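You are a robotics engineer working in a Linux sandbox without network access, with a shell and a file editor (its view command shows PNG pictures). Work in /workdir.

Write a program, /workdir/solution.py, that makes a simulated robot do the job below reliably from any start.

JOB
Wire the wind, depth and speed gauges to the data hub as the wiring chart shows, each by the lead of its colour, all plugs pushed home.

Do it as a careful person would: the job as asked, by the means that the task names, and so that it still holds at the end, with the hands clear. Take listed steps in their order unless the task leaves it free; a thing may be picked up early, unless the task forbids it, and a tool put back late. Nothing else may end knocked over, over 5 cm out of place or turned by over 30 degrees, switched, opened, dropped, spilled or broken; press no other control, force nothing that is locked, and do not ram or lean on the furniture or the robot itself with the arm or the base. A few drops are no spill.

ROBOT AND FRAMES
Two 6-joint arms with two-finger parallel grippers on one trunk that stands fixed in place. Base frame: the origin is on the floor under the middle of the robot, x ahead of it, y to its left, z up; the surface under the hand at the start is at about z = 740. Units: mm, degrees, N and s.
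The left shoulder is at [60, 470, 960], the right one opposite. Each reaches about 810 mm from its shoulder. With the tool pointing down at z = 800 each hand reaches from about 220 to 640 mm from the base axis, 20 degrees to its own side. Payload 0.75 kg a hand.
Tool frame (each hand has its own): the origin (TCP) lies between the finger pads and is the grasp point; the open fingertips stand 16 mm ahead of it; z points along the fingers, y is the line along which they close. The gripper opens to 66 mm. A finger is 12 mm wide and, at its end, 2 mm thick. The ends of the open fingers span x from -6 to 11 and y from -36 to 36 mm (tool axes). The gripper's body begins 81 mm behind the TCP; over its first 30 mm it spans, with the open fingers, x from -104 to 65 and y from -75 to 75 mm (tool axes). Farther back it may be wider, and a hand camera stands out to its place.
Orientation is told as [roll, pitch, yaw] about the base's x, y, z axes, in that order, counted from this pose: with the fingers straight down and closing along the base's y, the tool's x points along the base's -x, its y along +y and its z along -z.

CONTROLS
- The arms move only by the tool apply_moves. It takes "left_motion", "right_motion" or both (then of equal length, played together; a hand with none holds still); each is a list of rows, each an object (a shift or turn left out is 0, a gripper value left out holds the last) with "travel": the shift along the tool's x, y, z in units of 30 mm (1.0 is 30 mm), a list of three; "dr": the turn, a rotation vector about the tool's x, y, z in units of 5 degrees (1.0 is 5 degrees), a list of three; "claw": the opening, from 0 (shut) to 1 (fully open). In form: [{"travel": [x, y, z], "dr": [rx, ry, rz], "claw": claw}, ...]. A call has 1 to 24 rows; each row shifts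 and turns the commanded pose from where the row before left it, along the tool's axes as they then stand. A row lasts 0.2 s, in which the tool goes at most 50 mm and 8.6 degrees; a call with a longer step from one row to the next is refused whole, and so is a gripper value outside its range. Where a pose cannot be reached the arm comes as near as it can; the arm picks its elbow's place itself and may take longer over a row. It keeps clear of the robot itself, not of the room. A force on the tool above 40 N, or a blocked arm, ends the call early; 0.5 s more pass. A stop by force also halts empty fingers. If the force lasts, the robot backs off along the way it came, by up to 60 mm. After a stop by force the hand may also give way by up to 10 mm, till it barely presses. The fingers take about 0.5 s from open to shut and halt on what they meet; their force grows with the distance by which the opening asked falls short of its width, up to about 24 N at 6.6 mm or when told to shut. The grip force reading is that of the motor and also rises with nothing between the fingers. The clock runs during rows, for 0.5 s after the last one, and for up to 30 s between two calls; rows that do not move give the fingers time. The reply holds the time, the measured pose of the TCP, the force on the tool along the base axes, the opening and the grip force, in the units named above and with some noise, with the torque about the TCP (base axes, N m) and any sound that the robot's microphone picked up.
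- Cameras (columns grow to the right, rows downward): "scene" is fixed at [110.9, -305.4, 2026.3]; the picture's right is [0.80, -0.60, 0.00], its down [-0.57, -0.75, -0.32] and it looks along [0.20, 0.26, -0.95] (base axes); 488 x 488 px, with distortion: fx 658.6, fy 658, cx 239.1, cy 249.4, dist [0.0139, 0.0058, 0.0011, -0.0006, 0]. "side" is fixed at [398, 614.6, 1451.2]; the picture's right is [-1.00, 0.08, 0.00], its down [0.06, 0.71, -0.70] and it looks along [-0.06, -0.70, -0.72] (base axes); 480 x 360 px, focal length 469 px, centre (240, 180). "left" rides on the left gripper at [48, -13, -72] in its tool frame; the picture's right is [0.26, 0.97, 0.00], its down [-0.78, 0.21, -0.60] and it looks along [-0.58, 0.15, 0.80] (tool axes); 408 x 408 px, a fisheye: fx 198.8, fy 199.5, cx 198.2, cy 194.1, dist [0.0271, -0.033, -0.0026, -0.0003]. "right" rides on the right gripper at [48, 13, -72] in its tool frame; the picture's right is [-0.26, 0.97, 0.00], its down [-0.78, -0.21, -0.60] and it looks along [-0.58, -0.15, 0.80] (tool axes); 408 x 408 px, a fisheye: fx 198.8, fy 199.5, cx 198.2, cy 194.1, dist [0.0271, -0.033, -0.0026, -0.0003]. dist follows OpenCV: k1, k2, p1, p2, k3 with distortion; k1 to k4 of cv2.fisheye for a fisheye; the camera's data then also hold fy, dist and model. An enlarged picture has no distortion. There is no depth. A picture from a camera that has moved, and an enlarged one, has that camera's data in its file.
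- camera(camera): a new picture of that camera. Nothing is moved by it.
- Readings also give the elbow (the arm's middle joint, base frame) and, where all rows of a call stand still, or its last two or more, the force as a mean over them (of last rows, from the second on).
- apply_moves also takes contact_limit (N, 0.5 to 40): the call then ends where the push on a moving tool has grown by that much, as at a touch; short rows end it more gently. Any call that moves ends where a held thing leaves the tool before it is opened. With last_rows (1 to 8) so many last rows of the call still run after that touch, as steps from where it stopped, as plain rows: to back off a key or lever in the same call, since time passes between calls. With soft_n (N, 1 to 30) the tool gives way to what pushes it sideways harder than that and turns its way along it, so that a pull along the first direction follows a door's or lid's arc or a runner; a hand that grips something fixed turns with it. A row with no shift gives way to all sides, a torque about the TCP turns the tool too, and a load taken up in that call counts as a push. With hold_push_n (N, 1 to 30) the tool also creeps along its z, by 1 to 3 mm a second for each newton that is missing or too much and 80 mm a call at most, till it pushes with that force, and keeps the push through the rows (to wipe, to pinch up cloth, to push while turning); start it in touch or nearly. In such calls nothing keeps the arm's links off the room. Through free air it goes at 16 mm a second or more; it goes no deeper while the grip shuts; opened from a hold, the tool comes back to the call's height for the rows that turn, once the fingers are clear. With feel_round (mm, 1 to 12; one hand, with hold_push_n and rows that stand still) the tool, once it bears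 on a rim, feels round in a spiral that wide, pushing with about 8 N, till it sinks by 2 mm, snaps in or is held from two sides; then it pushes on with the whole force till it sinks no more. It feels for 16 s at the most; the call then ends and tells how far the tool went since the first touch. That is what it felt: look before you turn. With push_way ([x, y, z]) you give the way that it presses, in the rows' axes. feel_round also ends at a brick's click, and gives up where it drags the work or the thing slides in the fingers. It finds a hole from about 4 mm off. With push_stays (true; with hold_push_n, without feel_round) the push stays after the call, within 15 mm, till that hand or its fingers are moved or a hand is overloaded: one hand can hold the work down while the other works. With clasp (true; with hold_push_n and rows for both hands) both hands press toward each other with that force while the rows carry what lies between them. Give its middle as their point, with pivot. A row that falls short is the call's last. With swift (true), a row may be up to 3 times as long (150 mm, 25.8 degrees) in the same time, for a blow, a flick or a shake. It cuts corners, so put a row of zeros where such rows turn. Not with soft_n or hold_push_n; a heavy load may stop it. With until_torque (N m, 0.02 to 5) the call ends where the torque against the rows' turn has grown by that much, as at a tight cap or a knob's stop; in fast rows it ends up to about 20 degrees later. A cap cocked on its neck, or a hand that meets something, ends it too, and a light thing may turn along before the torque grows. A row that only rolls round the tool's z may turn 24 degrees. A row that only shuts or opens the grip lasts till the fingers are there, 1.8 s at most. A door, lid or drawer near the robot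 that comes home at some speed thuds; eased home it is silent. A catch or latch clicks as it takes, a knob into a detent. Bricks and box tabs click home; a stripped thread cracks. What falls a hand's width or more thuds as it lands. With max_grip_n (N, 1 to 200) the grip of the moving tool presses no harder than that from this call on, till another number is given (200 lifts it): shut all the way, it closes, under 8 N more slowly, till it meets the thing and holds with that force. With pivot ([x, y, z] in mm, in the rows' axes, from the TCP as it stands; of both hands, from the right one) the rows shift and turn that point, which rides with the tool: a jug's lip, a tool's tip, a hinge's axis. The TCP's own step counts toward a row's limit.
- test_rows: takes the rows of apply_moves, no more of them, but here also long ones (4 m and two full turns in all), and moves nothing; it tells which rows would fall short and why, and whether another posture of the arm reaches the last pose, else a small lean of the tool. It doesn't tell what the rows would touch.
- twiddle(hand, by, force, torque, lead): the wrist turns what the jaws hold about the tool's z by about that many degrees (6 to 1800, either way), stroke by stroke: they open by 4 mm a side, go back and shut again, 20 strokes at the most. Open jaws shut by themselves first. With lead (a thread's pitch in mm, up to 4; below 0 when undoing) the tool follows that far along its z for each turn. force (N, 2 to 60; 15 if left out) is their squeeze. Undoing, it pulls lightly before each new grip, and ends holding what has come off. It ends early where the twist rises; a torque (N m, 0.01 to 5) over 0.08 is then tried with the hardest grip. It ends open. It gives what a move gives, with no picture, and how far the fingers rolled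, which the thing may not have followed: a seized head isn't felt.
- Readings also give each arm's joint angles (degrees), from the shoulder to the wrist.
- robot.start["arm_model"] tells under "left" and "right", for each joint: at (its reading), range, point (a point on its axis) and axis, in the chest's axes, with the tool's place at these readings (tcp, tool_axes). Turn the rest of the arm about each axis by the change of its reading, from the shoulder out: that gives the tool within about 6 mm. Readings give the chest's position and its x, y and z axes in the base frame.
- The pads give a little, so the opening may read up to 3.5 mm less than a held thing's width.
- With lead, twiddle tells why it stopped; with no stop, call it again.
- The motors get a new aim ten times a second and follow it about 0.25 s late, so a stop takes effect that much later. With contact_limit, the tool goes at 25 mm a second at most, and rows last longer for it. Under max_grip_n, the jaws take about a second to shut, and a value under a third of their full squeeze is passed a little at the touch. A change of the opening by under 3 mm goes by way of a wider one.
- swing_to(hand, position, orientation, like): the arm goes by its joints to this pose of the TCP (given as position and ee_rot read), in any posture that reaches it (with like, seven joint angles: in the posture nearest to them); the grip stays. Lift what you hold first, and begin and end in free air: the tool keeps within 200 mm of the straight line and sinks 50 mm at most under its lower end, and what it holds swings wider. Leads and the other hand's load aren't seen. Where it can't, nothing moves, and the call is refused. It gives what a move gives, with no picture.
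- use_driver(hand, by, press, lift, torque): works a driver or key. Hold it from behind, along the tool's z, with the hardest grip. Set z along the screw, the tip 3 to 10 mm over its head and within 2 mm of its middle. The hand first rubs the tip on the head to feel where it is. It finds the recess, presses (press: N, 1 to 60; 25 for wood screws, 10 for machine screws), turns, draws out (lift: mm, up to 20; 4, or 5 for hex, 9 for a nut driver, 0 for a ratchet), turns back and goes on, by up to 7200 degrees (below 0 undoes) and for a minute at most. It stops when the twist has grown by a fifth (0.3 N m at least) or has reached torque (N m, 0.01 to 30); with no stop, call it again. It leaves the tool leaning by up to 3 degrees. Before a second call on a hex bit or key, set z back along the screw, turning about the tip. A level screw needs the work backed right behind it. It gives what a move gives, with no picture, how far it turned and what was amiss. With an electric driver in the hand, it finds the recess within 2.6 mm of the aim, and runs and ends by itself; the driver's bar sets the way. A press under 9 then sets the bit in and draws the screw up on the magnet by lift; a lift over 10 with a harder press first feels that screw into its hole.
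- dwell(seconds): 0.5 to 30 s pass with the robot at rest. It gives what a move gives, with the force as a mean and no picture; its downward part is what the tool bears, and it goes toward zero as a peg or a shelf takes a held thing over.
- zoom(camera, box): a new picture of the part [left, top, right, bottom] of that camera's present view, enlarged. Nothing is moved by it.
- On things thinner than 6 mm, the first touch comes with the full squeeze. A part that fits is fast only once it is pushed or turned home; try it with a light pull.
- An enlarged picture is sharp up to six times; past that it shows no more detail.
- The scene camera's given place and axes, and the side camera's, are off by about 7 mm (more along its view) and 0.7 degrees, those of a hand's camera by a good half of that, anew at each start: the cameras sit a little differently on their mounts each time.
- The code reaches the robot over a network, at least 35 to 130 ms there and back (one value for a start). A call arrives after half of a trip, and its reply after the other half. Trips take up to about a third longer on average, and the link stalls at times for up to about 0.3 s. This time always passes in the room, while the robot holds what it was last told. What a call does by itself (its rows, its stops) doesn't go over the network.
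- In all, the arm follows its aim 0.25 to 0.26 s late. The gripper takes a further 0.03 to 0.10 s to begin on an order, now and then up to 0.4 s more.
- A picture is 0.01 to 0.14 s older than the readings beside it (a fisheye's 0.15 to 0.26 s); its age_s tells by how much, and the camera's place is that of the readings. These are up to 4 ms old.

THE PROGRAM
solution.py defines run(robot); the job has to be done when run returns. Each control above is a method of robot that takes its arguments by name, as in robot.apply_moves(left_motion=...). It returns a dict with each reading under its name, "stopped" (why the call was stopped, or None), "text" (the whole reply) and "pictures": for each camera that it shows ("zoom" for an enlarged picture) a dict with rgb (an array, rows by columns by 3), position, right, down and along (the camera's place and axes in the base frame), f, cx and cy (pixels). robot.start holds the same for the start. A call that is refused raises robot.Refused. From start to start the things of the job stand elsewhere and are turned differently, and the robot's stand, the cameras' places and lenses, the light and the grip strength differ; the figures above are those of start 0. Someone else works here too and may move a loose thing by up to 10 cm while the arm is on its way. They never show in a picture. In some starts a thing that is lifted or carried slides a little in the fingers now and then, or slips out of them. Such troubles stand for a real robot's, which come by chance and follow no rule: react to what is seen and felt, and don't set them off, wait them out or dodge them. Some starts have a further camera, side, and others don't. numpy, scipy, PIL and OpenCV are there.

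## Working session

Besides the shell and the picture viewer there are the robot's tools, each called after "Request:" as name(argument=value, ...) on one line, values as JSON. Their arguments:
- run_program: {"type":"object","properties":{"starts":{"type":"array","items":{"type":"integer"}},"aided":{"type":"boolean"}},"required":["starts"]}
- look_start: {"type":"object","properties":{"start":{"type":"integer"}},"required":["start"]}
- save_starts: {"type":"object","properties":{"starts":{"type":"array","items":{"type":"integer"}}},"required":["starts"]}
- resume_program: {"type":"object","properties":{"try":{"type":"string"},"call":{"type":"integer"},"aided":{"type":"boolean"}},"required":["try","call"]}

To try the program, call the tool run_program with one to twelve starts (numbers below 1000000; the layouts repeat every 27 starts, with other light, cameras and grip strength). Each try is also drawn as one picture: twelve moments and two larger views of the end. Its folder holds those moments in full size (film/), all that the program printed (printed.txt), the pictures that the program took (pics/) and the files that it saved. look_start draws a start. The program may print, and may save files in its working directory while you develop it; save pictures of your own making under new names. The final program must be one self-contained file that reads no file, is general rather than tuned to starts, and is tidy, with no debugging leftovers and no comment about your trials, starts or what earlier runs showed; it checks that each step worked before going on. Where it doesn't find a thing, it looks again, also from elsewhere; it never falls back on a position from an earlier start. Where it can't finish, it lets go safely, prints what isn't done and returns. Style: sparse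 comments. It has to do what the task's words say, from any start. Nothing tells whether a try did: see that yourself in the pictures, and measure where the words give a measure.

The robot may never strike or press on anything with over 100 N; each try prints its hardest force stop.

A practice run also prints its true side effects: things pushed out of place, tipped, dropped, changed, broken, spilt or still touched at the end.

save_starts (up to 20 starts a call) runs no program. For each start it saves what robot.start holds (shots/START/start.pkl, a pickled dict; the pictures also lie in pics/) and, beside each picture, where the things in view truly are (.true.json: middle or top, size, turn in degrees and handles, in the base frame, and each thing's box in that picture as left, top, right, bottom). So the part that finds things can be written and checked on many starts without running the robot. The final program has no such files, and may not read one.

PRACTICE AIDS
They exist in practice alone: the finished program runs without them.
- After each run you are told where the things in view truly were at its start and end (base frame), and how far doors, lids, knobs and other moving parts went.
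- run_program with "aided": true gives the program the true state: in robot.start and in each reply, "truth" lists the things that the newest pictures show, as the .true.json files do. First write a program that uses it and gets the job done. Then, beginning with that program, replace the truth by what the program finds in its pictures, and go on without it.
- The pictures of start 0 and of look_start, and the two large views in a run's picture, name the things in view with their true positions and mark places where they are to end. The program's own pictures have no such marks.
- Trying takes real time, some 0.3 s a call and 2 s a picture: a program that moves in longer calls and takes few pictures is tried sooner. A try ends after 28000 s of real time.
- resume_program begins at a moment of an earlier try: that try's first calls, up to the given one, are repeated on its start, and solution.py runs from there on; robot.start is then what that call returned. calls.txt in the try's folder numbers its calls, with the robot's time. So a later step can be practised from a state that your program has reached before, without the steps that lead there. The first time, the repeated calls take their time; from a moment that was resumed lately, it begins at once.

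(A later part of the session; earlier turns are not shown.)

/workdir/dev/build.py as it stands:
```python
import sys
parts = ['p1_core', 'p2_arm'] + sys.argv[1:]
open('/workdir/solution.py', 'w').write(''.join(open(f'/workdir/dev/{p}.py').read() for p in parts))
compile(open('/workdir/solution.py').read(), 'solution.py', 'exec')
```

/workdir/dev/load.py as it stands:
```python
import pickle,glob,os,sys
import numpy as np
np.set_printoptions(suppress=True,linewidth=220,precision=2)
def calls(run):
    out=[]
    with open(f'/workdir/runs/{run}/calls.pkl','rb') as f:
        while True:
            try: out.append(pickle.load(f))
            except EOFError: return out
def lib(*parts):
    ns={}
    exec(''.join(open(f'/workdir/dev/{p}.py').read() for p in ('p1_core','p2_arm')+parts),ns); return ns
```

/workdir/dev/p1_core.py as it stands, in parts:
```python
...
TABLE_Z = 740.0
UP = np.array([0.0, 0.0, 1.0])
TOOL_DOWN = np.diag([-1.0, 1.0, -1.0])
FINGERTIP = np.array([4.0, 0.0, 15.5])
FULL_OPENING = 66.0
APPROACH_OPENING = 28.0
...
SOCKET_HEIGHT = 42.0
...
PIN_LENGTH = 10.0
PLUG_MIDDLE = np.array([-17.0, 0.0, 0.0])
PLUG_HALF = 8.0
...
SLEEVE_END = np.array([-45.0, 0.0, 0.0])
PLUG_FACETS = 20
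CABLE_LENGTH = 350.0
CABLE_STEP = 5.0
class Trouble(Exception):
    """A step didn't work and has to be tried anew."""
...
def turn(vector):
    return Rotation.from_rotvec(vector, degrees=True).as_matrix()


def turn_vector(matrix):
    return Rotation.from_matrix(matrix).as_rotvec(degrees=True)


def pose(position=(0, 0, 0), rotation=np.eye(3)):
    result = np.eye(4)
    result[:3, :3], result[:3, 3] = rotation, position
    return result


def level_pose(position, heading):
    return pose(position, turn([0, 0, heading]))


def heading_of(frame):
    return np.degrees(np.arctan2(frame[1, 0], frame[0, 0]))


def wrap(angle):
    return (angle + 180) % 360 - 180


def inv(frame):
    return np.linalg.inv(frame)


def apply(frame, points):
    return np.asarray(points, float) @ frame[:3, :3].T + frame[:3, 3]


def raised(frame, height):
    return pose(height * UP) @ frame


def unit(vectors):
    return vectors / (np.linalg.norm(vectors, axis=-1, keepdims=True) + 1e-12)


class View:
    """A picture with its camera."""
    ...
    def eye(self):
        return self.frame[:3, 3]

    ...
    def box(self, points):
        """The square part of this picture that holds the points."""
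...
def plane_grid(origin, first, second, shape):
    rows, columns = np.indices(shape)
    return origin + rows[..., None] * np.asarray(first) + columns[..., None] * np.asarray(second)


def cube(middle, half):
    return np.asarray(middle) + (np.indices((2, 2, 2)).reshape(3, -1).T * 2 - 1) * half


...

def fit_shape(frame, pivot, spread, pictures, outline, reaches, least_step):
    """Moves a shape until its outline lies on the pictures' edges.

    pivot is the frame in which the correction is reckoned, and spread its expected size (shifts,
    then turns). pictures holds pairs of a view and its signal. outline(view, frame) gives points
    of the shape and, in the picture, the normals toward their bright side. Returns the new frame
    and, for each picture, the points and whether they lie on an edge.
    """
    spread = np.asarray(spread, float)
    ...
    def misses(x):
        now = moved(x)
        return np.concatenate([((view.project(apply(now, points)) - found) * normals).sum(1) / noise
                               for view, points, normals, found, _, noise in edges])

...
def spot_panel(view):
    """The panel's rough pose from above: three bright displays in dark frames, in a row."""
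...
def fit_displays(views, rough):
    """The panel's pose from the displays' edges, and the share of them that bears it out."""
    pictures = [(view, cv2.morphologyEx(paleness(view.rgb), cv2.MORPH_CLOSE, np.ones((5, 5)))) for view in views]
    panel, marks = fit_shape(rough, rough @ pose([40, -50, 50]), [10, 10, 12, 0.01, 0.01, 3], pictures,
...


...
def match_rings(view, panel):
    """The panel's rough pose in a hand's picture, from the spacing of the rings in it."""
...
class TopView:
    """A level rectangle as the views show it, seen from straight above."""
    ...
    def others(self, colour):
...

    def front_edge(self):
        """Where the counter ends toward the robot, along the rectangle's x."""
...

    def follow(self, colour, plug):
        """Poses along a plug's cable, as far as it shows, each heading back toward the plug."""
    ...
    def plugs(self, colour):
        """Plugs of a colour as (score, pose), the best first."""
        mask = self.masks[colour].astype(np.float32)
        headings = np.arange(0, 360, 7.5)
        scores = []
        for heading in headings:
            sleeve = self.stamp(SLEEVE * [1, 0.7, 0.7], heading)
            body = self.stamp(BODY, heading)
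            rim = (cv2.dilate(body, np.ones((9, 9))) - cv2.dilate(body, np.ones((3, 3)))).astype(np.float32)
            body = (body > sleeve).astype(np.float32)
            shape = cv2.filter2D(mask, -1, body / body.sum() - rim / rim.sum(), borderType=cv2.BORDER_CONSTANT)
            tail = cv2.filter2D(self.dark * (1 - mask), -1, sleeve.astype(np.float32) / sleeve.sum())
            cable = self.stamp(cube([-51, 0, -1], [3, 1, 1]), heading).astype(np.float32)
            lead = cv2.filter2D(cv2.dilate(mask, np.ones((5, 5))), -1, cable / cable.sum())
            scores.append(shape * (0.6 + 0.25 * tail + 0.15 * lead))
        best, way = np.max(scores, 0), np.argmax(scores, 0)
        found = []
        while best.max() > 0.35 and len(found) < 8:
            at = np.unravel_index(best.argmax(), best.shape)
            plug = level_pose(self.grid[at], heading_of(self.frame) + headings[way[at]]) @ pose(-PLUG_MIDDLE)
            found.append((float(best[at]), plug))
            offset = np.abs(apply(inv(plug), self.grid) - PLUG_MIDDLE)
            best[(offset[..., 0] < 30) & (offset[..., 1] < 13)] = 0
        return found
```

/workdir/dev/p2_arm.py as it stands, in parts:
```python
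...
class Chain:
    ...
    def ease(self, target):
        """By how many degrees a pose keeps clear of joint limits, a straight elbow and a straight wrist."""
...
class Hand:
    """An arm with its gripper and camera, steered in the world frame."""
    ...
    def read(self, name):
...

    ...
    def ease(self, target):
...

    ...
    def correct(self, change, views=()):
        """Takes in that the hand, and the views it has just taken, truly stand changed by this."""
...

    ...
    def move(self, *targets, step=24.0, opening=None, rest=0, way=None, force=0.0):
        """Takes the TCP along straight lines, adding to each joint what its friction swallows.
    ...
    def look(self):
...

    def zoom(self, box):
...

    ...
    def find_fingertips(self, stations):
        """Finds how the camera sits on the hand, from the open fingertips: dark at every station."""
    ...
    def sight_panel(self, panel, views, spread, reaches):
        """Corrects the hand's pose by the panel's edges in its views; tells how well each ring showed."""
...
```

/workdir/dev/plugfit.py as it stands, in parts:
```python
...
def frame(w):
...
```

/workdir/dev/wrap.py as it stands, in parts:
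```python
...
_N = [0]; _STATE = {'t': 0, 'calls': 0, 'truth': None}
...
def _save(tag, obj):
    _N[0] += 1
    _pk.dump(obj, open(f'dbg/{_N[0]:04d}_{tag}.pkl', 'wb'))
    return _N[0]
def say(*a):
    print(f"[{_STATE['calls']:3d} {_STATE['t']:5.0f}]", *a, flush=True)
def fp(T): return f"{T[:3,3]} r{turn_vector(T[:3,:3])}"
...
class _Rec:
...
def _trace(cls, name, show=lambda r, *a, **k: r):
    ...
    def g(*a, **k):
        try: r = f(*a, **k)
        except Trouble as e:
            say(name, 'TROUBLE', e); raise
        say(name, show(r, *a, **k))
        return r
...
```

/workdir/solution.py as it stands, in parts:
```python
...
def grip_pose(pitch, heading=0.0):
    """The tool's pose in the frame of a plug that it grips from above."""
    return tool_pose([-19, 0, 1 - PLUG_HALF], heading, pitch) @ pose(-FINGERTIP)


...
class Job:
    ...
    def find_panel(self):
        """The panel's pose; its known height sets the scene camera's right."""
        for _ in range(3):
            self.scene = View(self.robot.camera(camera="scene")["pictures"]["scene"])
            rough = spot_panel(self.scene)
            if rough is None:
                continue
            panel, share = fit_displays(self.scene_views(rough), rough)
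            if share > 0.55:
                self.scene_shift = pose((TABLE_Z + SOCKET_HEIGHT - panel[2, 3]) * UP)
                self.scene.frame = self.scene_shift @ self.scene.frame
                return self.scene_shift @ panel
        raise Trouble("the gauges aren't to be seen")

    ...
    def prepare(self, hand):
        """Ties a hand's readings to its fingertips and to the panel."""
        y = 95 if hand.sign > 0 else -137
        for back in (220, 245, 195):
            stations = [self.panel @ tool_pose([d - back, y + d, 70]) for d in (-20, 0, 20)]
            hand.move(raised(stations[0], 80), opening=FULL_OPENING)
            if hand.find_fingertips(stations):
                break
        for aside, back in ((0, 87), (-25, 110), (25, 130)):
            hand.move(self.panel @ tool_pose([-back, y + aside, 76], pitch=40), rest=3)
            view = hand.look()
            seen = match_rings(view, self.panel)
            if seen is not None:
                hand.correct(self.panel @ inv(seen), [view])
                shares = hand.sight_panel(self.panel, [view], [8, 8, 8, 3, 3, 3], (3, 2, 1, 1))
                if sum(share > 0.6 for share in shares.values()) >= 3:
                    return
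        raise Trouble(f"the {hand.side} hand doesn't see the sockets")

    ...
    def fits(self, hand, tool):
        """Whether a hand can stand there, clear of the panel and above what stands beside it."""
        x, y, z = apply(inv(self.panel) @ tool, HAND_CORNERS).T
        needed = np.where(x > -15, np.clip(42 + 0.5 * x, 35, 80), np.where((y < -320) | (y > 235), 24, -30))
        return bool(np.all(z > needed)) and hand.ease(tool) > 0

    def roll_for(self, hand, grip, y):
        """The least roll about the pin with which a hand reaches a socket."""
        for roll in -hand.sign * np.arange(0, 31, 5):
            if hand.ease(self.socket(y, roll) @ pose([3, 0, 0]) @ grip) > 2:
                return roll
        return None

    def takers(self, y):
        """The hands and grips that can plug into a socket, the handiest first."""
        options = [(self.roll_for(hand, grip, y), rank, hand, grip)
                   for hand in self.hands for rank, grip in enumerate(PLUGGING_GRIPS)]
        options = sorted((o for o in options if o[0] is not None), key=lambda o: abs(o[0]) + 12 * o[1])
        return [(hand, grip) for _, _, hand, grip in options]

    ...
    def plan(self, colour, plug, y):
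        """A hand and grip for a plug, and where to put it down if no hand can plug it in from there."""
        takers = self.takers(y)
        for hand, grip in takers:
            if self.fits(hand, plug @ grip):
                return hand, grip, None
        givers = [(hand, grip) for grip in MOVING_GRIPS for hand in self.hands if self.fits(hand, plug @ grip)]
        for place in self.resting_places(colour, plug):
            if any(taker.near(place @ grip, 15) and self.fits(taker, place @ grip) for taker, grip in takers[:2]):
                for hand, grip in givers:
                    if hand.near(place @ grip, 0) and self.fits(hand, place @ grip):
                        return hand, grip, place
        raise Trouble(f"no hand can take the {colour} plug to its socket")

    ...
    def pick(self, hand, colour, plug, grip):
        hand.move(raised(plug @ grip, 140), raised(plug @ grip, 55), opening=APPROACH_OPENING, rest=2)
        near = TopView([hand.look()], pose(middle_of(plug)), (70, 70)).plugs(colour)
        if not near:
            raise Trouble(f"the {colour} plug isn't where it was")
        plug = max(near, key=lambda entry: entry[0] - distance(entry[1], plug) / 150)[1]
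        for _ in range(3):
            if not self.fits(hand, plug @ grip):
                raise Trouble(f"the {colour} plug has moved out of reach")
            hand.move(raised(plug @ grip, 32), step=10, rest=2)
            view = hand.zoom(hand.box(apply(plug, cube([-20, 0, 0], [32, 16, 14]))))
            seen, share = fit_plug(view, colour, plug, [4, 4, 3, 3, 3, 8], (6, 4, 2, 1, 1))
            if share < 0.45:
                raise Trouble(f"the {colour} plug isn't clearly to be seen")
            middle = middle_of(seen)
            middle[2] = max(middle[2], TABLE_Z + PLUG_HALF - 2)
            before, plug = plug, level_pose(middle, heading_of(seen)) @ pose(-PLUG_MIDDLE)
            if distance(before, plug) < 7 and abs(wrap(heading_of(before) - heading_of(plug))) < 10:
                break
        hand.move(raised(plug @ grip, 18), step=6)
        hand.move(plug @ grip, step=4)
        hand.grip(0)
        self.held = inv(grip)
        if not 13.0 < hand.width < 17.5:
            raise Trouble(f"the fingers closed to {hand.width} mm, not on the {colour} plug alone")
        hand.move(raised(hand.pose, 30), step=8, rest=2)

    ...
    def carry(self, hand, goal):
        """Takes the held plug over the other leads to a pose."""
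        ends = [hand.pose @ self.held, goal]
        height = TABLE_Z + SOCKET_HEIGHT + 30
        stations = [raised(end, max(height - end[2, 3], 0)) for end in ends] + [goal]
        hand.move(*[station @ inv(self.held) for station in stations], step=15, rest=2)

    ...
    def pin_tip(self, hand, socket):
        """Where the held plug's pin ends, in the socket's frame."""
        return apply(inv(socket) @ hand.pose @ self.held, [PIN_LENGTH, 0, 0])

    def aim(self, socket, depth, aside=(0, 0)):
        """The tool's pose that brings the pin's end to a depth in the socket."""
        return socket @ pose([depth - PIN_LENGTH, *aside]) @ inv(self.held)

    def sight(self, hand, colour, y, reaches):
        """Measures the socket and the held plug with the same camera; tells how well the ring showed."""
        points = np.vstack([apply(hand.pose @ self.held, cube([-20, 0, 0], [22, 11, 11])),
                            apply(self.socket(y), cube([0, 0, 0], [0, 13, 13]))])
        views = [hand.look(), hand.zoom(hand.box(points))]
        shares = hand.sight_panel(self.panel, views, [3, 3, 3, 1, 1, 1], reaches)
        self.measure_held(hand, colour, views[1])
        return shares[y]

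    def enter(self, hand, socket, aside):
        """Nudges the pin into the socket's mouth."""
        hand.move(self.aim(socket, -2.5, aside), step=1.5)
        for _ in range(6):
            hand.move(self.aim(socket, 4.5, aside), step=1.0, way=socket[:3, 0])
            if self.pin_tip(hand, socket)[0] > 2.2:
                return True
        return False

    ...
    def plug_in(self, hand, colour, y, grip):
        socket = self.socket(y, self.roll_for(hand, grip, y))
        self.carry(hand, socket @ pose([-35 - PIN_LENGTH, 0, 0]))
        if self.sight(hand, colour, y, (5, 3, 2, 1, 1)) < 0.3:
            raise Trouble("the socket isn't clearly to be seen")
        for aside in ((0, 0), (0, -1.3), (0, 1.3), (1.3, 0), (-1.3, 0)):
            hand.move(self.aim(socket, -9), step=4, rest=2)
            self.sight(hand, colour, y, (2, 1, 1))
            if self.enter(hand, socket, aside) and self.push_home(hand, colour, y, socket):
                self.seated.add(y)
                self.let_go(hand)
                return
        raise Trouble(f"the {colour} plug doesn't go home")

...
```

View /tmp/s.png

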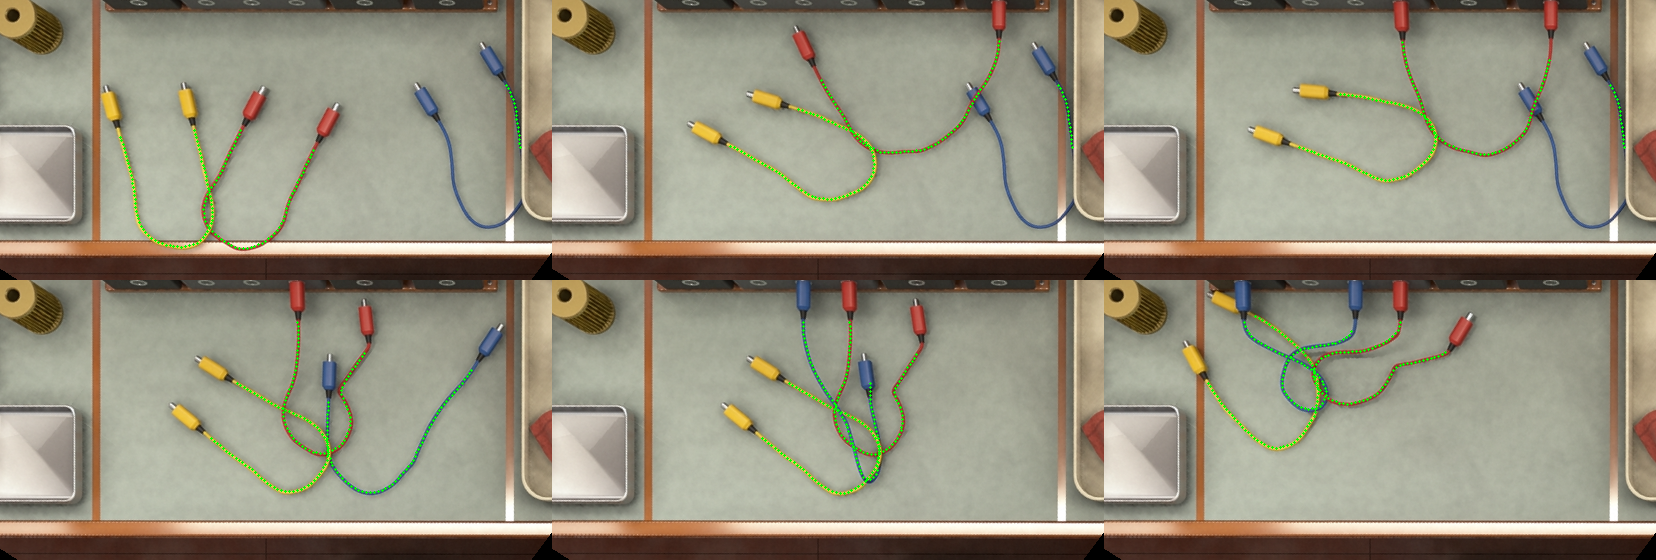

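```bash
cd /workdir && cp dev/p3_job.py dev/old_p3.py && cat > dev/p3_job.py <<'E'


# ---------------------------------------------------------------- grips

def tool_pose(position, heading=0.0, pitch=0.0):
    return pose(position, turn([0, 0, heading]) @ turn([0, -pitch, 0]) @ TOOL_DOWN)


def grip_pose(pitch, heading=0.0):
    """The tool's pose in the frame of a plug that it grips from above."""
    return tool_pose([GRIP_X, 0, 1 - PLUG_HALF], heading, pitch) @ pose(-FINGERTIP)


GRIP_X = -19.0
PLUGGING_GRIPS = (grip_pose(25), grip_pose(16))
MOVING_GRIPS = (grip_pose(15), grip_pose(0), grip_pose(25), grip_pose(0, 180), grip_pose(20, 180), grip_pose(-12))
HAND_CORNERS = np.array([[x, y, -81] for x in (-104, -20, 65) for y in (-70, 0, 70)] + [[60, 0, -60]], float)
FINGER_ZONE = plane_grid([GRIP_X - 10, -18, 0], [2, 0, 0], [0, 2, 0], (12, 19)).reshape(-1, 3)
LYING = PLUG_HALF - SOCKET_HEIGHT


def middle_of(plug):
    return apply(plug, PLUG_MIDDLE)


def distance(first, second):
    return np.linalg.norm(middle_of(first) - middle_of(second))


def lying_plug(middle, heading):
    return level_pose(middle, heading) @ pose(-PLUG_MIDDLE)


# ---------------------------------------------------------------- the job

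class Job:
    def __init__(self, robot):
        self.robot = robot
        self.hands = [Hand(robot, side) for side in ("left", "right")]
        self.scene = View(robot.start["pictures"]["scene"])
        self.scene_shift = np.eye(4)
        self.panel = None
        self.top = None
        self.wiring = {}  # socket: colour
        self.order = []
        self.seated = {}  # socket: its plug's gap, as the scene camera sees it
        self.proud = {}
        self.loose = {}
        self.misses = []
        self.clearings = 0
        self.held = None

    def socket(self, y, roll=0.0):
        return self.panel @ pose([0, y, 0], turn([roll, 0, 0]))

    def local(self, points):
        return apply(inv(self.panel), points)

    def sockets(self, colour):
        return sorted(y for y, wanted in self.wiring.items() if wanted == colour)

    def open_sockets(self, colour):
        return [y for y in self.sockets(colour) if y not in self.seated and y not in self.proud]

    def anchors(self, colour):
        return [self.socket(y) for y in self.sockets(colour) if y not in self.open_sockets(colour)]

    def park(self, hand):
        rest = tool_pose([330, 470 * hand.sign, 1020])
        if np.linalg.norm(hand.pose[:3, 3] - rest[:3, 3]) > 40:
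            hand.move(raised(hand.pose, max(TABLE_Z + 160 - hand.pose[2, 3], 0)), rest)

    # Looking

    def scene_views(self, panel):
        boxes = [self.scene.box(apply(panel, cube([-110, y, 0], [200, 175, 40]))) for y in (135, -175)]
        return [View(self.robot.zoom(camera="scene", box=box)["pictures"]["zoom"], self.scene_shift) for box in boxes]

    def find_panel(self):
        """The panel's pose; its known height sets the scene camera's right."""
        for _ in range(3):
            self.scene = View(self.robot.camera(camera="scene")["pictures"]["scene"])
            rough = spot_panel(self.scene)
            if rough is None:
                continue
            panel, share = fit_displays(self.scene_views(rough), rough)
            if share > 0.55:
                self.scene_shift = pose((TABLE_Z + SOCKET_HEIGHT - panel[2, 3]) * UP)
                self.scene.frame = self.scene_shift @ self.scene.frame
                return self.scene_shift @ panel
        raise Trouble("the gauges aren't to be seen")

    def gap(self, views, y):
        """How far the plug in a socket stands out from home; None if there is none."""
        view = views[0] if y > -20 else views[1]
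        plug, share = fit_plug(view, self.wiring[y], self.socket(y), [4, 2, 0.1, 0.1, 2, 2], (5, 3, 2))
        gap, aside, _ = PLUG_MIDDLE - apply(inv(self.socket(y)), middle_of(plug))
        return gap if share > (0.3 if y in self.seated else 0.5) and gap < 8 and abs(aside) < 4 else None

    def keep_loose(self, colour, found, eye):
        """Of the plugs found in a view, those that lie loose on the counter."""
        sights = [unit(middle_of(anchor) - eye) for anchor in self.anchors(colour)]
        return [plug for score, plug in found if score > 0.45
                and all(np.linalg.norm(np.cross(middle_of(plug) - eye, sight)) > 12 for sight in sights)]

    def survey(self):
        """Finds out from above which plugs are home, which stand proud and where the others lie."""
        views = self.scene_views(self.panel)
        self.top = TopView(views, self.panel @ pose([-160, -20, LYING]), (175, 345))
        gaps = {y: gap for y in self.wiring if (gap := self.gap(views, y)) is not None}
        self.proud = {y: gap for y, gap in gaps.items() if gap > self.seated.get(y, -np.inf) + 2.5}
        self.seated = {y: min(gap, self.seated[y]) for y, gap in gaps.items() if y not in self.proud}
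        for colour in set(self.wiring.values()):
            wanted = len(self.open_sockets(colour))
            self.loose[colour] = self.keep_loose(colour, self.top.plugs(colour), self.top.eye)[:wanted] if wanted else []

    def search(self, colour):
        """Looks for a missing plug with the hands' cameras, then takes it to be where its cable ends."""
        for hand, places in zip(self.hands, ((200, 40), (-260, -110))):
            for y in places:
                hand.move(self.panel @ tool_pose([-150, y, 110], pitch=15), opening=FULL_OPENING, rest=3)
                view = hand.look()
                near = TopView([view], self.panel @ pose([-140, y, LYING]), (150, 120))
                found = self.keep_loose(colour, [entry for entry in near.plugs(colour) if entry[0] > 0.6], view.eye)
                if found:
                    self.park(hand)
                    return found[0]
            self.park(hand)
        for anchor in self.anchors(colour):
            path = self.top.follow(colour, anchor)
            if len(path) * CABLE_STEP > 120:
                plug = path[-1] @ level_pose([0, 0, 0], 180) @ pose(-SLEEVE_END)
                self.misses.append(plug)
                return plug
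        raise Trouble(f"no loose {colour} plug is to be seen")

    def prepare(self, hand):
        """Ties a hand's readings to its fingertips and to the panel."""
        y = 95 if hand.sign > 0 else -137
        for back in (220, 245, 195):
            stations = [self.panel @ tool_pose([d - back, y + d, 70]) for d in (-20, 0, 20)]
            hand.move(raised(stations[0], 80), opening=FULL_OPENING)
            if hand.find_fingertips(stations):
                break
        for aside, back in ((0, 87), (-25, 110), (25, 130)):
            hand.move(self.panel @ tool_pose([-back, y + aside, 76], pitch=40), rest=3)
            view = hand.look()
            seen = match_rings(view, self.panel)
            if seen is not None:
                hand.correct(self.panel @ inv(seen), [view])
                shares = hand.sight_panel(self.panel, [view], [8, 8, 8, 3, 3, 3], (3, 2, 1, 1))
                if sum(share > 0.6 for share in shares.values()) >= 3:
                    return
        raise Trouble(f"the {hand.side} hand doesn't see the sockets")

    # Planning

    def fits(self, hand, tool):
        """Whether a hand can stand there, clear of the panel and above what stands beside it."""
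        x, y, z = apply(inv(self.panel) @ tool, HAND_CORNERS).T
        needed = np.where(x > -15, np.clip(42 + 0.5 * x, 35, 80), np.where((y < -320) | (y > 235), 24, -30))
        return bool(np.all(z > needed)) and hand.near(tool, -15) and hand.ease(tool) > 0

    def roll_for(self, hand, grip, y):
        """The least roll about the pin with which a hand reaches a socket."""
        for roll in -hand.sign * np.arange(0, 31, 5):
            if hand.ease(self.socket(y, roll) @ pose([3, 0, 0]) @ grip) > 2:
                return roll
        return None

    def takers(self, y):
        """The hands and grips that can plug into a socket, the handiest first."""
        options = [(self.roll_for(hand, grip, y), rank, hand, grip)
                   for hand in self.hands for rank, grip in enumerate(PLUGGING_GRIPS)]
        options = sorted((o for o in options if o[0] is not None), key=lambda o: abs(o[0]) + 12 * o[1])
        return [(hand, grip) for _, _, hand, grip in options]

    def pairs(self, colour):
        """A lead's loose plugs with their sockets, so that it doesn't cross itself; the longest way first."""
        plugs, sockets = self.loose[colour], self.open_sockets(colour)
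        if len(plugs) < len(sockets):
            return [(plug, min(sockets, key=lambda y: distance(plug, self.socket(y)))) for plug in plugs]
        left = sum((plug[:3, 1] for plug in plugs), self.panel[:3, 1])
        pairs = zip(sorted(plugs, key=lambda plug: middle_of(plug) @ left), sockets)
        return sorted(pairs, key=lambda pair: -distance(pair[0], self.socket(pair[1])))

    def way_of(self, colour):
        return sum(distance(plug, self.socket(y)) for plug, y in self.pairs(colour))

    def clearance(self, colour, points):
        """How far points lie outside the loops that the leads before this one are yet to form."""
        x, y, _ = np.moveaxis(self.local(points), -1, 0)
        least, corner = np.full(np.shape(x), np.inf), 55
        for earlier in filter(self.open_sockets, self.order[:self.order.index(colour)]):
            low, high = self.sockets(earlier)
            depth = np.sqrt(max(CABLE_LENGTH ** 2 - 1.7 * (high - low) ** 2, 0)) / 2 - SLEEVE_END[0]
            beyond = np.stack([-x - depth, np.maximum(low - y, y - high)]) + corner
            outside = np.linalg.norm(np.maximum(beyond, 0), axis=0) + np.minimum(beyond.max(0), 0) - corner
            least = np.minimum(least, outside)
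        return least

    def free_to_grip(self, colour, handle):
        """Whether the fingers would meet nothing there but the lead itself."""
        zone = apply(handle, FINGER_ZONE)
        beside = np.abs(FINGER_ZONE[:, 1]) > 15
        met = self.top.at(self.top.others(colour), zone) | self.top.at(self.top.masks[colour], zone) & beside
        x, y, _ = self.local(zone).T
        under = any(np.any((x > -60) & (np.abs(y - taken) < 14)) for taken in [*self.seated, *self.proud])
        return met.sum() < 3 and not under and all(distance(handle, miss) > 10 for miss in self.misses)

    def handles(self, colour, plug):
        """Where to grip: the plug itself, else its cable. Each comes with its length behind the plug."""
        handles = [(plug, 0.0)]
        for count, point in list(enumerate(self.top.follow(colour, plug), 1))[2:36:3]:
            handles.append((point @ pose([-GRIP_X, 0, 0]), count * CABLE_STEP + GRIP_X - SLEEVE_END[0]))
        return [(handle, behind) for handle, behind in handles if self.free_to_grip(colour, handle)]

    def resting_places(self, colour, plug, handle, behind):
        """Places on the counter where a plug could be put down, as (cost, pose), the best first."""
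        own = np.uint8(self.top.masks[colour])
        taken = cv2.morphologyEx(own, cv2.MORPH_OPEN, np.ones((7, 7))) > 0
        taken &= np.linalg.norm(self.top.grid - middle_of(plug), axis=2) > 22
        room = cv2.distanceTransform(np.uint8(~(taken | self.top.others(colour))), cv2.DIST_L2, 5) * self.top.CELL
        edge = self.local(apply(self.top.frame, [self.top.front_edge(), 0, 0]))[0]

        x, y, heading = np.mgrid[-280:-69:10, -280:201:15, -90:91:15].reshape(3, -1).astype(float)
        middles = apply(self.panel, np.stack([x, y, np.full(len(x), LYING)], 1))
        ways = turn(np.outer(heading, UP)) @ self.panel[:3, 0]
        spines = middles[:, None] + ways[:, None] * np.array([22, 7, -3, -13, -28])[:, None]
        cost = -np.minimum((self.top.at(room, spines) + [15, 0, 0, 0, 10]).min(1), 35)
        cost += 0.04 * np.linalg.norm(middles - middle_of(plug), axis=1) + 0.06 * np.abs(heading)
        cost += 0.04 * np.abs(wrap(heading + heading_of(self.panel) - heading_of(plug)))
        cost += 1.5 * np.maximum(50 - self.clearance(colour, middles), 0)
        cost += 3 * np.maximum(edge + 18 - x, 0) + 0.6 * np.maximum(edge - x + 110 * np.cos(np.radians(heading)), 0)
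        for partner in self.anchors(colour) + [other for other in self.loose[colour] if other is not plug]:
            span = middles - apply(partner, 2 * SLEEVE_END)
            cost += 0.05 * np.maximum(250 - np.linalg.norm(span, axis=1), 0) - 8 * (unit(span) * ways).sum(1)
        for anchor in self.anchors(colour):
            cost += 3 * np.maximum(np.linalg.norm(middles - 60 * ways - apply(anchor, SLEEVE_END), axis=1) - 270, 0)
        if behind:
            cost += np.maximum(70 + (middles - middle_of(plug)) @ handle[:3, 0], 0)
        return [(cost[k], lying_plug(middles[k], heading[k] + heading_of(self.panel))) for k in cost.argsort()[:2500]]

    def plan(self, colour, plug, y, aside):
        """How to take a plug toward its socket: hand, handle, grip and, unless it goes straight in, a place."""
        takers = self.takers(y)
        for handle, behind in self.handles(colour, plug):
            for hand, grip in takers:
                if not aside and not behind and self.fits(hand, plug @ grip):
                    return hand, plug, grip, None
            givers = [(hand, grip) for grip in MOVING_GRIPS for hand in self.hands if self.fits(hand, handle @ grip)]
            best = (np.inf, None)
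            for cost, place in self.resting_places(colour, plug, handle, behind) if givers else []:
                if cost >= best[0]:
                    break
                if not any(self.fits(hand, raised(place @ grip, 30)) and self.fits(hand, place @ grip)
                           and hand.near(place @ grip, 15) for hand, grip in takers[:2]):
                    cost += 25 if aside or behind else 150
                goal = place @ pose([-min(behind, 90), 0, 0])
                for hand, grip in givers if cost < best[0] else []:
                    if hand.near(raised(goal @ grip, 65), 0) and self.fits(hand, goal @ grip):
                        best = (cost, (hand, handle, grip, goal))
                        break
            if best[1]:
                return best[1]
        raise Trouble(f"no hand can take the {colour} plug to its socket")

    def tasks(self):
        """What could be done next, the best first: a plug, and whether it is only to go out of the way."""
        unfinished = list(filter(self.open_sockets, self.order))
        for colour in unfinished[1:] if self.clearings < 5 else []:
            for plug, y in self.pairs(colour):
                if self.clearance(colour, middle_of(plug)) < 28:
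                    yield colour, plug, y, True
        for colour in unfinished:
            if not self.loose[colour]:
                self.loose[colour] = [self.search(colour)]
            for plug, y in self.pairs(colour):
                yield colour, plug, y, False

    # Handling

    def locate(self, hand, colour, plug, grip):
        """A lying plug's pose as the hand sees it from close above."""
        near = TopView([hand.look()], pose(middle_of(plug)), (70, 70)).plugs(colour)
        near = [seen for _, seen in near if distance(seen, plug) < 35]
        if not near:
            raise Trouble(f"the {colour} plug isn't where it was")
        plug = near[0]
        for _ in range(3):
            if not self.fits(hand, plug @ grip):
                raise Trouble(f"the {colour} plug has moved out of reach")
            hand.move(raised(plug @ grip, 32), step=10, rest=2)
            view = hand.zoom(hand.box(apply(plug, cube([-20, 0, 0], [32, 16, 14]))))
            seen, share = fit_plug(view, colour, plug, [4, 4, 3, 3, 3, 8], (6, 4, 2, 1, 1))
            if share < 0.45:
                raise Trouble(f"the {colour} plug isn't clearly to be seen")
            middle = middle_of(seen)
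            middle[2] = max(middle[2], TABLE_Z + PLUG_HALF - 2)
            before, plug = plug, lying_plug(middle, heading_of(seen))
            if distance(before, plug) < 7 and abs(wrap(heading_of(before) - heading_of(plug))) < 10:
                break
        return plug

    def close_on(self, hand, handle, grip, widths):
        hand.move(raised(handle @ grip, 18), step=6)
        hand.move(handle @ grip, step=4)
        hand.grip(0)
        if not widths[0] < hand.width < widths[1]:
            raise Trouble(f"the fingers closed to {hand.width} mm")
        self.held = inv(grip)

    def pick(self, hand, colour, handle, grip, by_cable):
        hand.move(raised(handle @ grip, 140), raised(handle @ grip, 55), opening=APPROACH_OPENING, rest=2)
        if by_cable:
            self.close_on(hand, raised(handle, -4), grip, (1.0, 7.0))
        else:
            self.close_on(hand, self.locate(hand, colour, handle, grip), grip, (13.0, 17.5))
        back = np.clip(self.local(hand.pose[:3, 3])[0] + 65, 0, 20)
        hand.move(pose(30 * UP - back * self.panel[:3, 0]) @ hand.pose, step=8, rest=2)

    def carry(self, hand, goal):
        """Takes the held plug over the other leads to a pose."""
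        ends = [hand.pose @ self.held, goal]
        height = TABLE_Z + SOCKET_HEIGHT + 30
        stations = [raised(end, max(height - end[2, 3], 0)) for end in ends] + [goal]
        hand.move(*[station @ inv(self.held) for station in stations], step=15, rest=2)

    def let_go(self, hand):
        hand.move(hand.pose)
        hand.grip(APPROACH_OPENING)
        away = np.cross(np.cross(hand.pose[:3, 1], UP), hand.pose[:3, 1])
        self.held = None
        hand.move(pose(55 * away) @ hand.pose, step=10)

    def put_down(self, hand, place):
        self.carry(hand, raised(place, 12))
        hand.move(place @ inv(self.held), step=4)
        self.let_go(hand)

    def pin_tip(self, hand, socket):
        """Where the held plug's pin ends, in the socket's frame."""
        return apply(inv(socket) @ hand.pose @ self.held, [PIN_LENGTH, 0, 0])

    def aim(self, socket, depth, aside=(0, 0)):
        """The tool's pose that brings the pin's end to a depth in the socket."""
        return socket @ pose([depth - PIN_LENGTH, *aside]) @ inv(self.held)

    def sight(self, hand, y, reaches):
        """Measures the socket and the held plug with the same camera; tells how well the ring showed."""
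        plug = hand.pose @ self.held
        points = np.vstack([apply(plug, cube([-20, 0, 0], [22, 11, 11])),
                            apply(self.socket(y), cube([0, 0, 0], [0, 13, 13]))])
        views = [hand.look(), hand.zoom(hand.box(points))]
        shares = hand.sight_panel(self.panel, views, [3, 3, 3, 1, 1, 1], reaches)
        plug, share = fit_plug(views[1], self.wiring[y], hand.pose @ self.held, [4, 1.5, 3, 2, 8, 2], (6, 4, 2, 1, 1))
        if share < 0.45:
            raise Trouble(f"the {self.wiring[y]} plug isn't in the fingers as it should be")
        self.held = inv(hand.pose) @ plug
        return shares[y]

    def enter(self, hand, socket, aside):
        """Nudges the pin into the socket's mouth."""
        hand.move(self.aim(socket, -2.5, aside), step=1.5)
        for _ in range(6):
            hand.move(self.aim(socket, 4.5, aside), step=1.0, way=socket[:3, 0])
            if self.pin_tip(hand, socket)[0] > 2.2:
                return True
        return False

    def push_home(self, hand, y, socket):
        """Pushes harder and harder till the plug snaps in, then looks whether it is home."""
        for force in (4, 9, 13, 17, 22):
            tip = self.pin_tip(hand, socket)
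            if np.hypot(*tip[1:]) > 3.5:
                return False
            goal = self.aim(socket, max(tip[0], PIN_LENGTH), tip[1:])
            hand.move(goal, step=1.0, rest=3, way=socket[:3, 0], force=force)
            if "snap" in hand.reply["text"]:
                break
        snapped = "snap" in hand.reply["text"]
        hand.move(hand.pose, rest=2)
        self.sight(hand, y, (2, 1, 1))
        return self.pin_tip(hand, socket)[0] > PIN_LENGTH - (2.0 if snapped else 0.8)

    def plug_in(self, hand, y, grip):
        socket = self.socket(y, self.roll_for(hand, grip, y))
        self.carry(hand, socket @ pose([-35 - PIN_LENGTH, 0, 0]))
        if self.sight(hand, y, (5, 3, 2, 1, 1)) < 0.3:
            raise Trouble("the socket isn't clearly to be seen")
        for aside in ((0, 0), (0, -1.3), (0, 1.3), (1.3, 0), (-1.3, 0)):
            hand.move(self.aim(socket, -9), step=4, rest=2)
            self.sight(hand, y, (2, 1, 1))
            if self.enter(hand, socket, aside) and self.push_home(hand, y, socket):
                self.seated[y] = 1.2
                self.let_go(hand)
                return
        raise Trouble(f"the {self.wiring[y]} plug doesn't go home")

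    def push_again(self, hand, y, grip):
        """Grips a plug that stands proud of its socket and pushes it home."""
        socket = self.socket(y, self.roll_for(hand, grip, y))
        plug = socket @ pose([-self.proud[y], 0, 0])
        hand.move(raised(plug @ grip, 110), raised(pose([-20, 0, 0]) @ plug @ grip, 35), opening=APPROACH_OPENING, rest=3)
        hand.sight_panel(self.panel, [hand.look()], [4, 4, 4, 1, 1, 1], (5, 3, 2, 1, 1))
        self.close_on(hand, plug, grip, (13.0, 19.0))
        self.sight(hand, y, (2, 1, 1))
        if not self.push_home(hand, y, socket):
            raise Trouble(f"the {self.wiring[y]} plug doesn't go home")
        self.seated[y] = self.proud[y]
        self.let_go(hand)

    def recover(self, hand):
        """Puts down what the hand may hold, and takes the hand up."""
        if self.held is not None and hand.width > 1:
            plug = inv(self.panel) @ hand.pose @ self.held
            back = self.panel @ pose([min(-80 - plug[0, 3], 0), 0, 0])
            place = back @ level_pose([*plug[:2, 3], LYING + 2], heading_of(plug))
            self.held, held = None, self.held
            hand.move(back @ plug @ inv(held), place @ inv(held), step=6)
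        self.let_go(hand)

    def step(self):
        """Does the next thing that can be done."""
        for y in self.proud:
            hand, grip = self.takers(y)[0]
            return self.attempt(hand, lambda: self.push_again(hand, y, grip))
        for colour, plug, y, aside in self.tasks():
            try:
                hand, handle, grip, place = self.plan(colour, plug, y, aside)
            except Trouble:
                continue
            self.clearings += aside
            if not self.attempt(hand, lambda: self.pick(hand, colour, handle, grip, handle is not plug)):
                return self.misses.append(handle)
            if place is None:
                return self.attempt(hand, lambda: self.plug_in(hand, y, grip))
            return self.attempt(hand, lambda: self.put_down(hand, place))
        if not self.misses:
            raise Trouble("no hand can get at a loose plug")
        self.misses = []

    def attempt(self, hand, action):
        try:
            action()
            return True
        except Trouble:
            self.recover(hand)
            return False

    def run(self):
        for hand in self.hands:
            self.park(hand)
        self.panel = self.find_panel()
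        self.wiring = {55.0: "yellow", -137.5: "yellow", 0.0: "blue", 137.5: "blue", -55.0: "red", -237.5: "red"}
        for hand in self.hands:
            self.prepare(hand)
            self.park(hand)
        for _ in range(22):
            self.survey()
            if len(self.seated) == len(self.wiring):
                return
            self.order = self.order or sorted(self.loose, key=self.way_of)
            self.step()
            for hand in self.hands:
                self.park(hand)


def run(robot):
    Job(robot).run()
E
sed -i 's/borderType=cv2.BORDER_CONSTANT/borderType=cv2.BORDER_REPLICATE/; s/^CABLE_LENGTH = 350.0/CABLE_LENGTH = 360.0/' dev/p1_core.py
cat > dev/wrap2.py <<'E'

_rel = lambda j, T: "({:.0f},{:.0f} h{:.0f})".format(*j.local(middle_of(T))[:2], heading_of(T))
_trace(Job, 'find_panel', lambda r, j: fp(r))
def _px(j, p):
    return tuple(int(v) for v in (((p - j.top.grid[0, 0]) @ j.top.frame[:3, :2]) / j.top.CELL).round()[::-1])
def _draw(j, marks=()):
    im = np.ascontiguousarray(j.top.rgb[..., ::-1])
    for p, col in [(p, (0, 255, 0)) for ps in j.loose.values() for p in ps] + list(marks):
        cv2.arrowedLine(im, _px(j, apply(p, [-35, 0, 0])), _px(j, apply(p, [10, 0, 0])), col, 1, tipLength=0.2)
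    cv2.imwrite(f"dbg/top{_STATE['top']:03d}.png", im[::-1, ::-1])
def _sv(r, j):
    _STATE['top'] = _STATE['calls']; _draw(j)
    return ' '.join(c[0] + ':' + ''.join(_rel(j, p) for p in ps) for c, ps in sorted(j.loose.items()) if ps) + f" seated { {y: round(float(g), 1) for y, g in j.seated.items()} }" + (f" PROUD {j.proud}" if j.proud else '')
_trace(Job, 'survey', _sv)
def _gp(g): return f"pitch {np.degrees(np.arcsin(np.hypot(g[0,2], g[1,2]))):.0f}{' flip' if g[0,0] > 0 else ''}"
def _pl(r, j, c, p, y, aside):
    _draw(j, [(r[1], (255, 0, 255))] + ([(r[3], (255, 255, 255))] if r[3] is not None else []))
    return f"{c} {_rel(j, p)} -> {y}: {r[0].side} {_gp(r[2])} " + ('ASIDE ' if aside else '') + (f'CABLE {_rel(j, r[1])} ' if r[1] is not p else '') + (f"RELAY to {_rel(j, r[3])}" if r[3] is not None else f"roll {j.roll_for(r[0], r[2], y)}")
_trace(Job, 'plan', _pl)
_trace(Job, 'locate', lambda r, j, h, c, p, g: f"{middle_of(r) - middle_of(p)} {wrap(heading_of(r) - heading_of(p)):.0f}")
_trace(Job, 'pick', lambda r, j, h, *a: f"width {h.width}")
_trace(Job, 'sight', lambda r, j, h, y, *a: f"ring {r:.2f} tip {j.pin_tip(h, j.socket(y))} apex {apply(inv(j.held), FINGERTIP)} pitch {np.degrees(np.arcsin(j.held[2,0])):.1f} shift {h.shift} tilt {turn_vector(h.tilt)}")
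_trace(Job, 'enter', lambda r, j, h, s, a: f"{r} {a} {j.pin_tip(h, s)}")
_trace(Job, 'push_home', lambda r, j, h, y, s: f"{r} {j.pin_tip(h, s)}")
_trace(Job, 'search', lambda r, j, c: f"{c} {_rel(j, r)}")
for _n in ('put_down', 'plug_in', 'recover', 'push_again', 'prepare'): _trace(Job, _n, lambda *a: '')
_fp0 = fit_plug
def fit_plug(*a):
    _STATE['mute'] = a[0].eye[2] > 1300
    r = _fp0(*a)
    if r[1] < 0.65 and not _STATE['mute']: say('   low plug share', round(r[1], 2))
    _STATE['mute'] = False
    return r
_run0 = run
def run(robot):
    robot = _Rec(robot)
    try: _run0(robot)
    finally:
        say('END'); print('calls', _STATE['calls'], 'troubles', _STATE.get('troubles', 0))
E
python3 - <<'E'
p='/workdir/dev/wrap.py'; s=open(p).read()
s=s.replace('''    print(f"[{_STATE['calls']:3d} {_STATE['t']:5.0f}]", *a, flush=True)''','''    with open('log.txt', 'a') as f: print(f"[{_STATE['calls']:3d} {_STATE['t']:4.0f}]", *a, file=f)''')
s=s.replace('''    _N[0] += 1
    for k, ((view''','''    _N[0] += 1
    if _STATE.get('mute'): return out, marks
    for k, ((view''')
s=s.replace('''say(name, 'TROUBLE', e); raise''','''say(name, 'TROUBLE', e); _STATE['troubles'] = _STATE.get('troubles', 0) + 1; raise''')
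open(p,'w').write(s)
E
cat > dev/fake.py <<'E'
"""offline: a Job on the surveys of a recorded run"""
import sys; sys.path.insert(0,'/workdir/dev')
from load import *
import time
L=lib('p3_job'); globals().update(L)
W={55.0: "yellow", -137.5: "yellow", 0.0: "blue", 137.5: "blue", -55.0: "red", -237.5: "red"}
def job_of(run, start):
    c=calls(run)
    class R: pass
    r=R(); r.start=pickle.load(open(f'/workdir/shots/{start%27}/start.pkl','rb'))
    j=Job(r)
    z=[i for i,(n,k,_) in enumerate(c) if n=='zoom' and k['camera']=='scene']
    sc=[x for n,k,x in c if n=='camera' and k['camera']=='scene'][0]
    P,sh=fit_displays([View(c[i][2]['pictures']['zoom']) for i in z[:2]],spot_panel(View(sc['pictures']['scene'])))
    j.scene_shift=pose((782-P[2,3])*UP); j.panel=j.scene_shift@P; j.wiring=dict(W)
    def at(i):
        j.scene_views=lambda p:[View(c[k][2]['pictures']['zoom'],j.scene_shift) for k in (i,i+1)]
        j.survey()
        for y in list(j.proud): j.seated[y]=j.proud.pop(y)
        j.order=j.order or sorted(j.loose,key=j.way_of)
    return j,c,z,at
rel=lambda j,T:"({:.0f},{:.0f} h{:.0f})".format(*j.local(middle_of(T))[:2], heading_of(T))
if __name__=='__main__':
    j,c,z,at=job_of(sys.argv[1],int(sys.argv[2]))
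    for i in z[2::2]:
        t=time.time(); at(i); print(i,j.order,{k:[rel(j,p) for p in v] for k,v in j.loose.items()},list(j.seated),round(time.time()-t,1))
        for n,(colour,plug,y,aside) in enumerate(j.tasks()):
            t=time.time()
            try:
                h,hd,g,pl=j.plan(colour,plug,y,aside)
                print('    ',colour,rel(j,plug),y,aside,h.side,'cable'+rel(j,hd) if hd is not plug else '',rel(j,pl) if pl is not None else 'direct',round(time.time()-t,1))
            except Trouble as e: print('    ',e)
            if n>=1: break
E
python3 dev/fake.py 013_start0 0
```

```text
25 ['red', 'yellow', 'blue'] {'red': ['(-120,8 h-30)', '(-140,-86 h-30)'], 'yellow': ['(-116,89 h15)', '(-119,185 h15)'], 'blue': ['(-64,-292 h30)', '(-114,-210 h30)']} [] 2.1
     blue (-114,-210 h30) 137.5 True right  (-230,20 h75) 0.2
     red (-140,-86 h-30) -237.5 False right  direct 0.1
53 ['red', 'yellow', 'blue'] {'red': ['(-44,9 h30)'], 'yellow': ['(-152,130 h60)', '(-110,55 h75)'], 'blue': ['(-64,-292 h30)', '(-114,-210 h30)']} [-237.5] 1.9
     blue (-114,-210 h30) 137.5 True right cable(-149,-230 h30) (-250,-124 h-60) 0.1
     red (-44,9 h30) -55.0 False left  direct 0.1
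84 ['red', 'yellow', 'blue'] {'red': [], 'yellow': ['(-100,61 h82)', '(-156,117 h67)'], 'blue': ['(-64,-292 h30)', '(-114,-210 h30)']} [-237.5, -55.0] 1.2
     yellow (-100,61 h82) -137.5 False left  (-90,-10 h15) 0.2
     yellow (-156,117 h67) 55.0 False left  direct 0.1
101 ['red', 'yellow', 'blue'] {'red': ['(-37,-134 h7)'], 'yellow': ['(-97,56 h60)', '(-159,90 h52)'], 'blue': ['(-106,-86 h-0)', '(-65,-289 h-38)']} [-55.0] 1.8
     blue (-106,-86 h-0) 137.5 True left cable(-147,-86 h-6) (-240,44 h60) 0.1
     red (-37,-134 h7) -237.5 False right  direct 0.1
130 ['red', 'yellow', 'blue'] {'red': ['(-36,-134 h7)'], 'yellow': ['(-97,56 h60)', '(-159,90 h52)'], 'blue': ['(-105,-69 h7)']} [-55.0, 0.0] 1.7
     blue (-105,-69 h7) 137.5 True right  (-230,-190 h-75) 0.1
     red (-36,-134 h7) -237.5 False right  direct 0.1
159 ['red', 'yellow', 'blue'] {'red': ['(-51,-120 h-30)'], 'yellow': ['(-86,210 h30)', '(-14,171 h60)'], 'blue': []} [0.0, -55.0, 137.5] 1.2
     red (-51,-120 h-30) -237.5 False right  direct 0.1
     yellow (-14,171 h60) -137.5 False left cable(-57,97 h48) (-263,19 h-60) 0.1
```

```bash
cd /workdir && python3 dev/build.py p3_job wrap wrap2
```

```text
(no output)
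```

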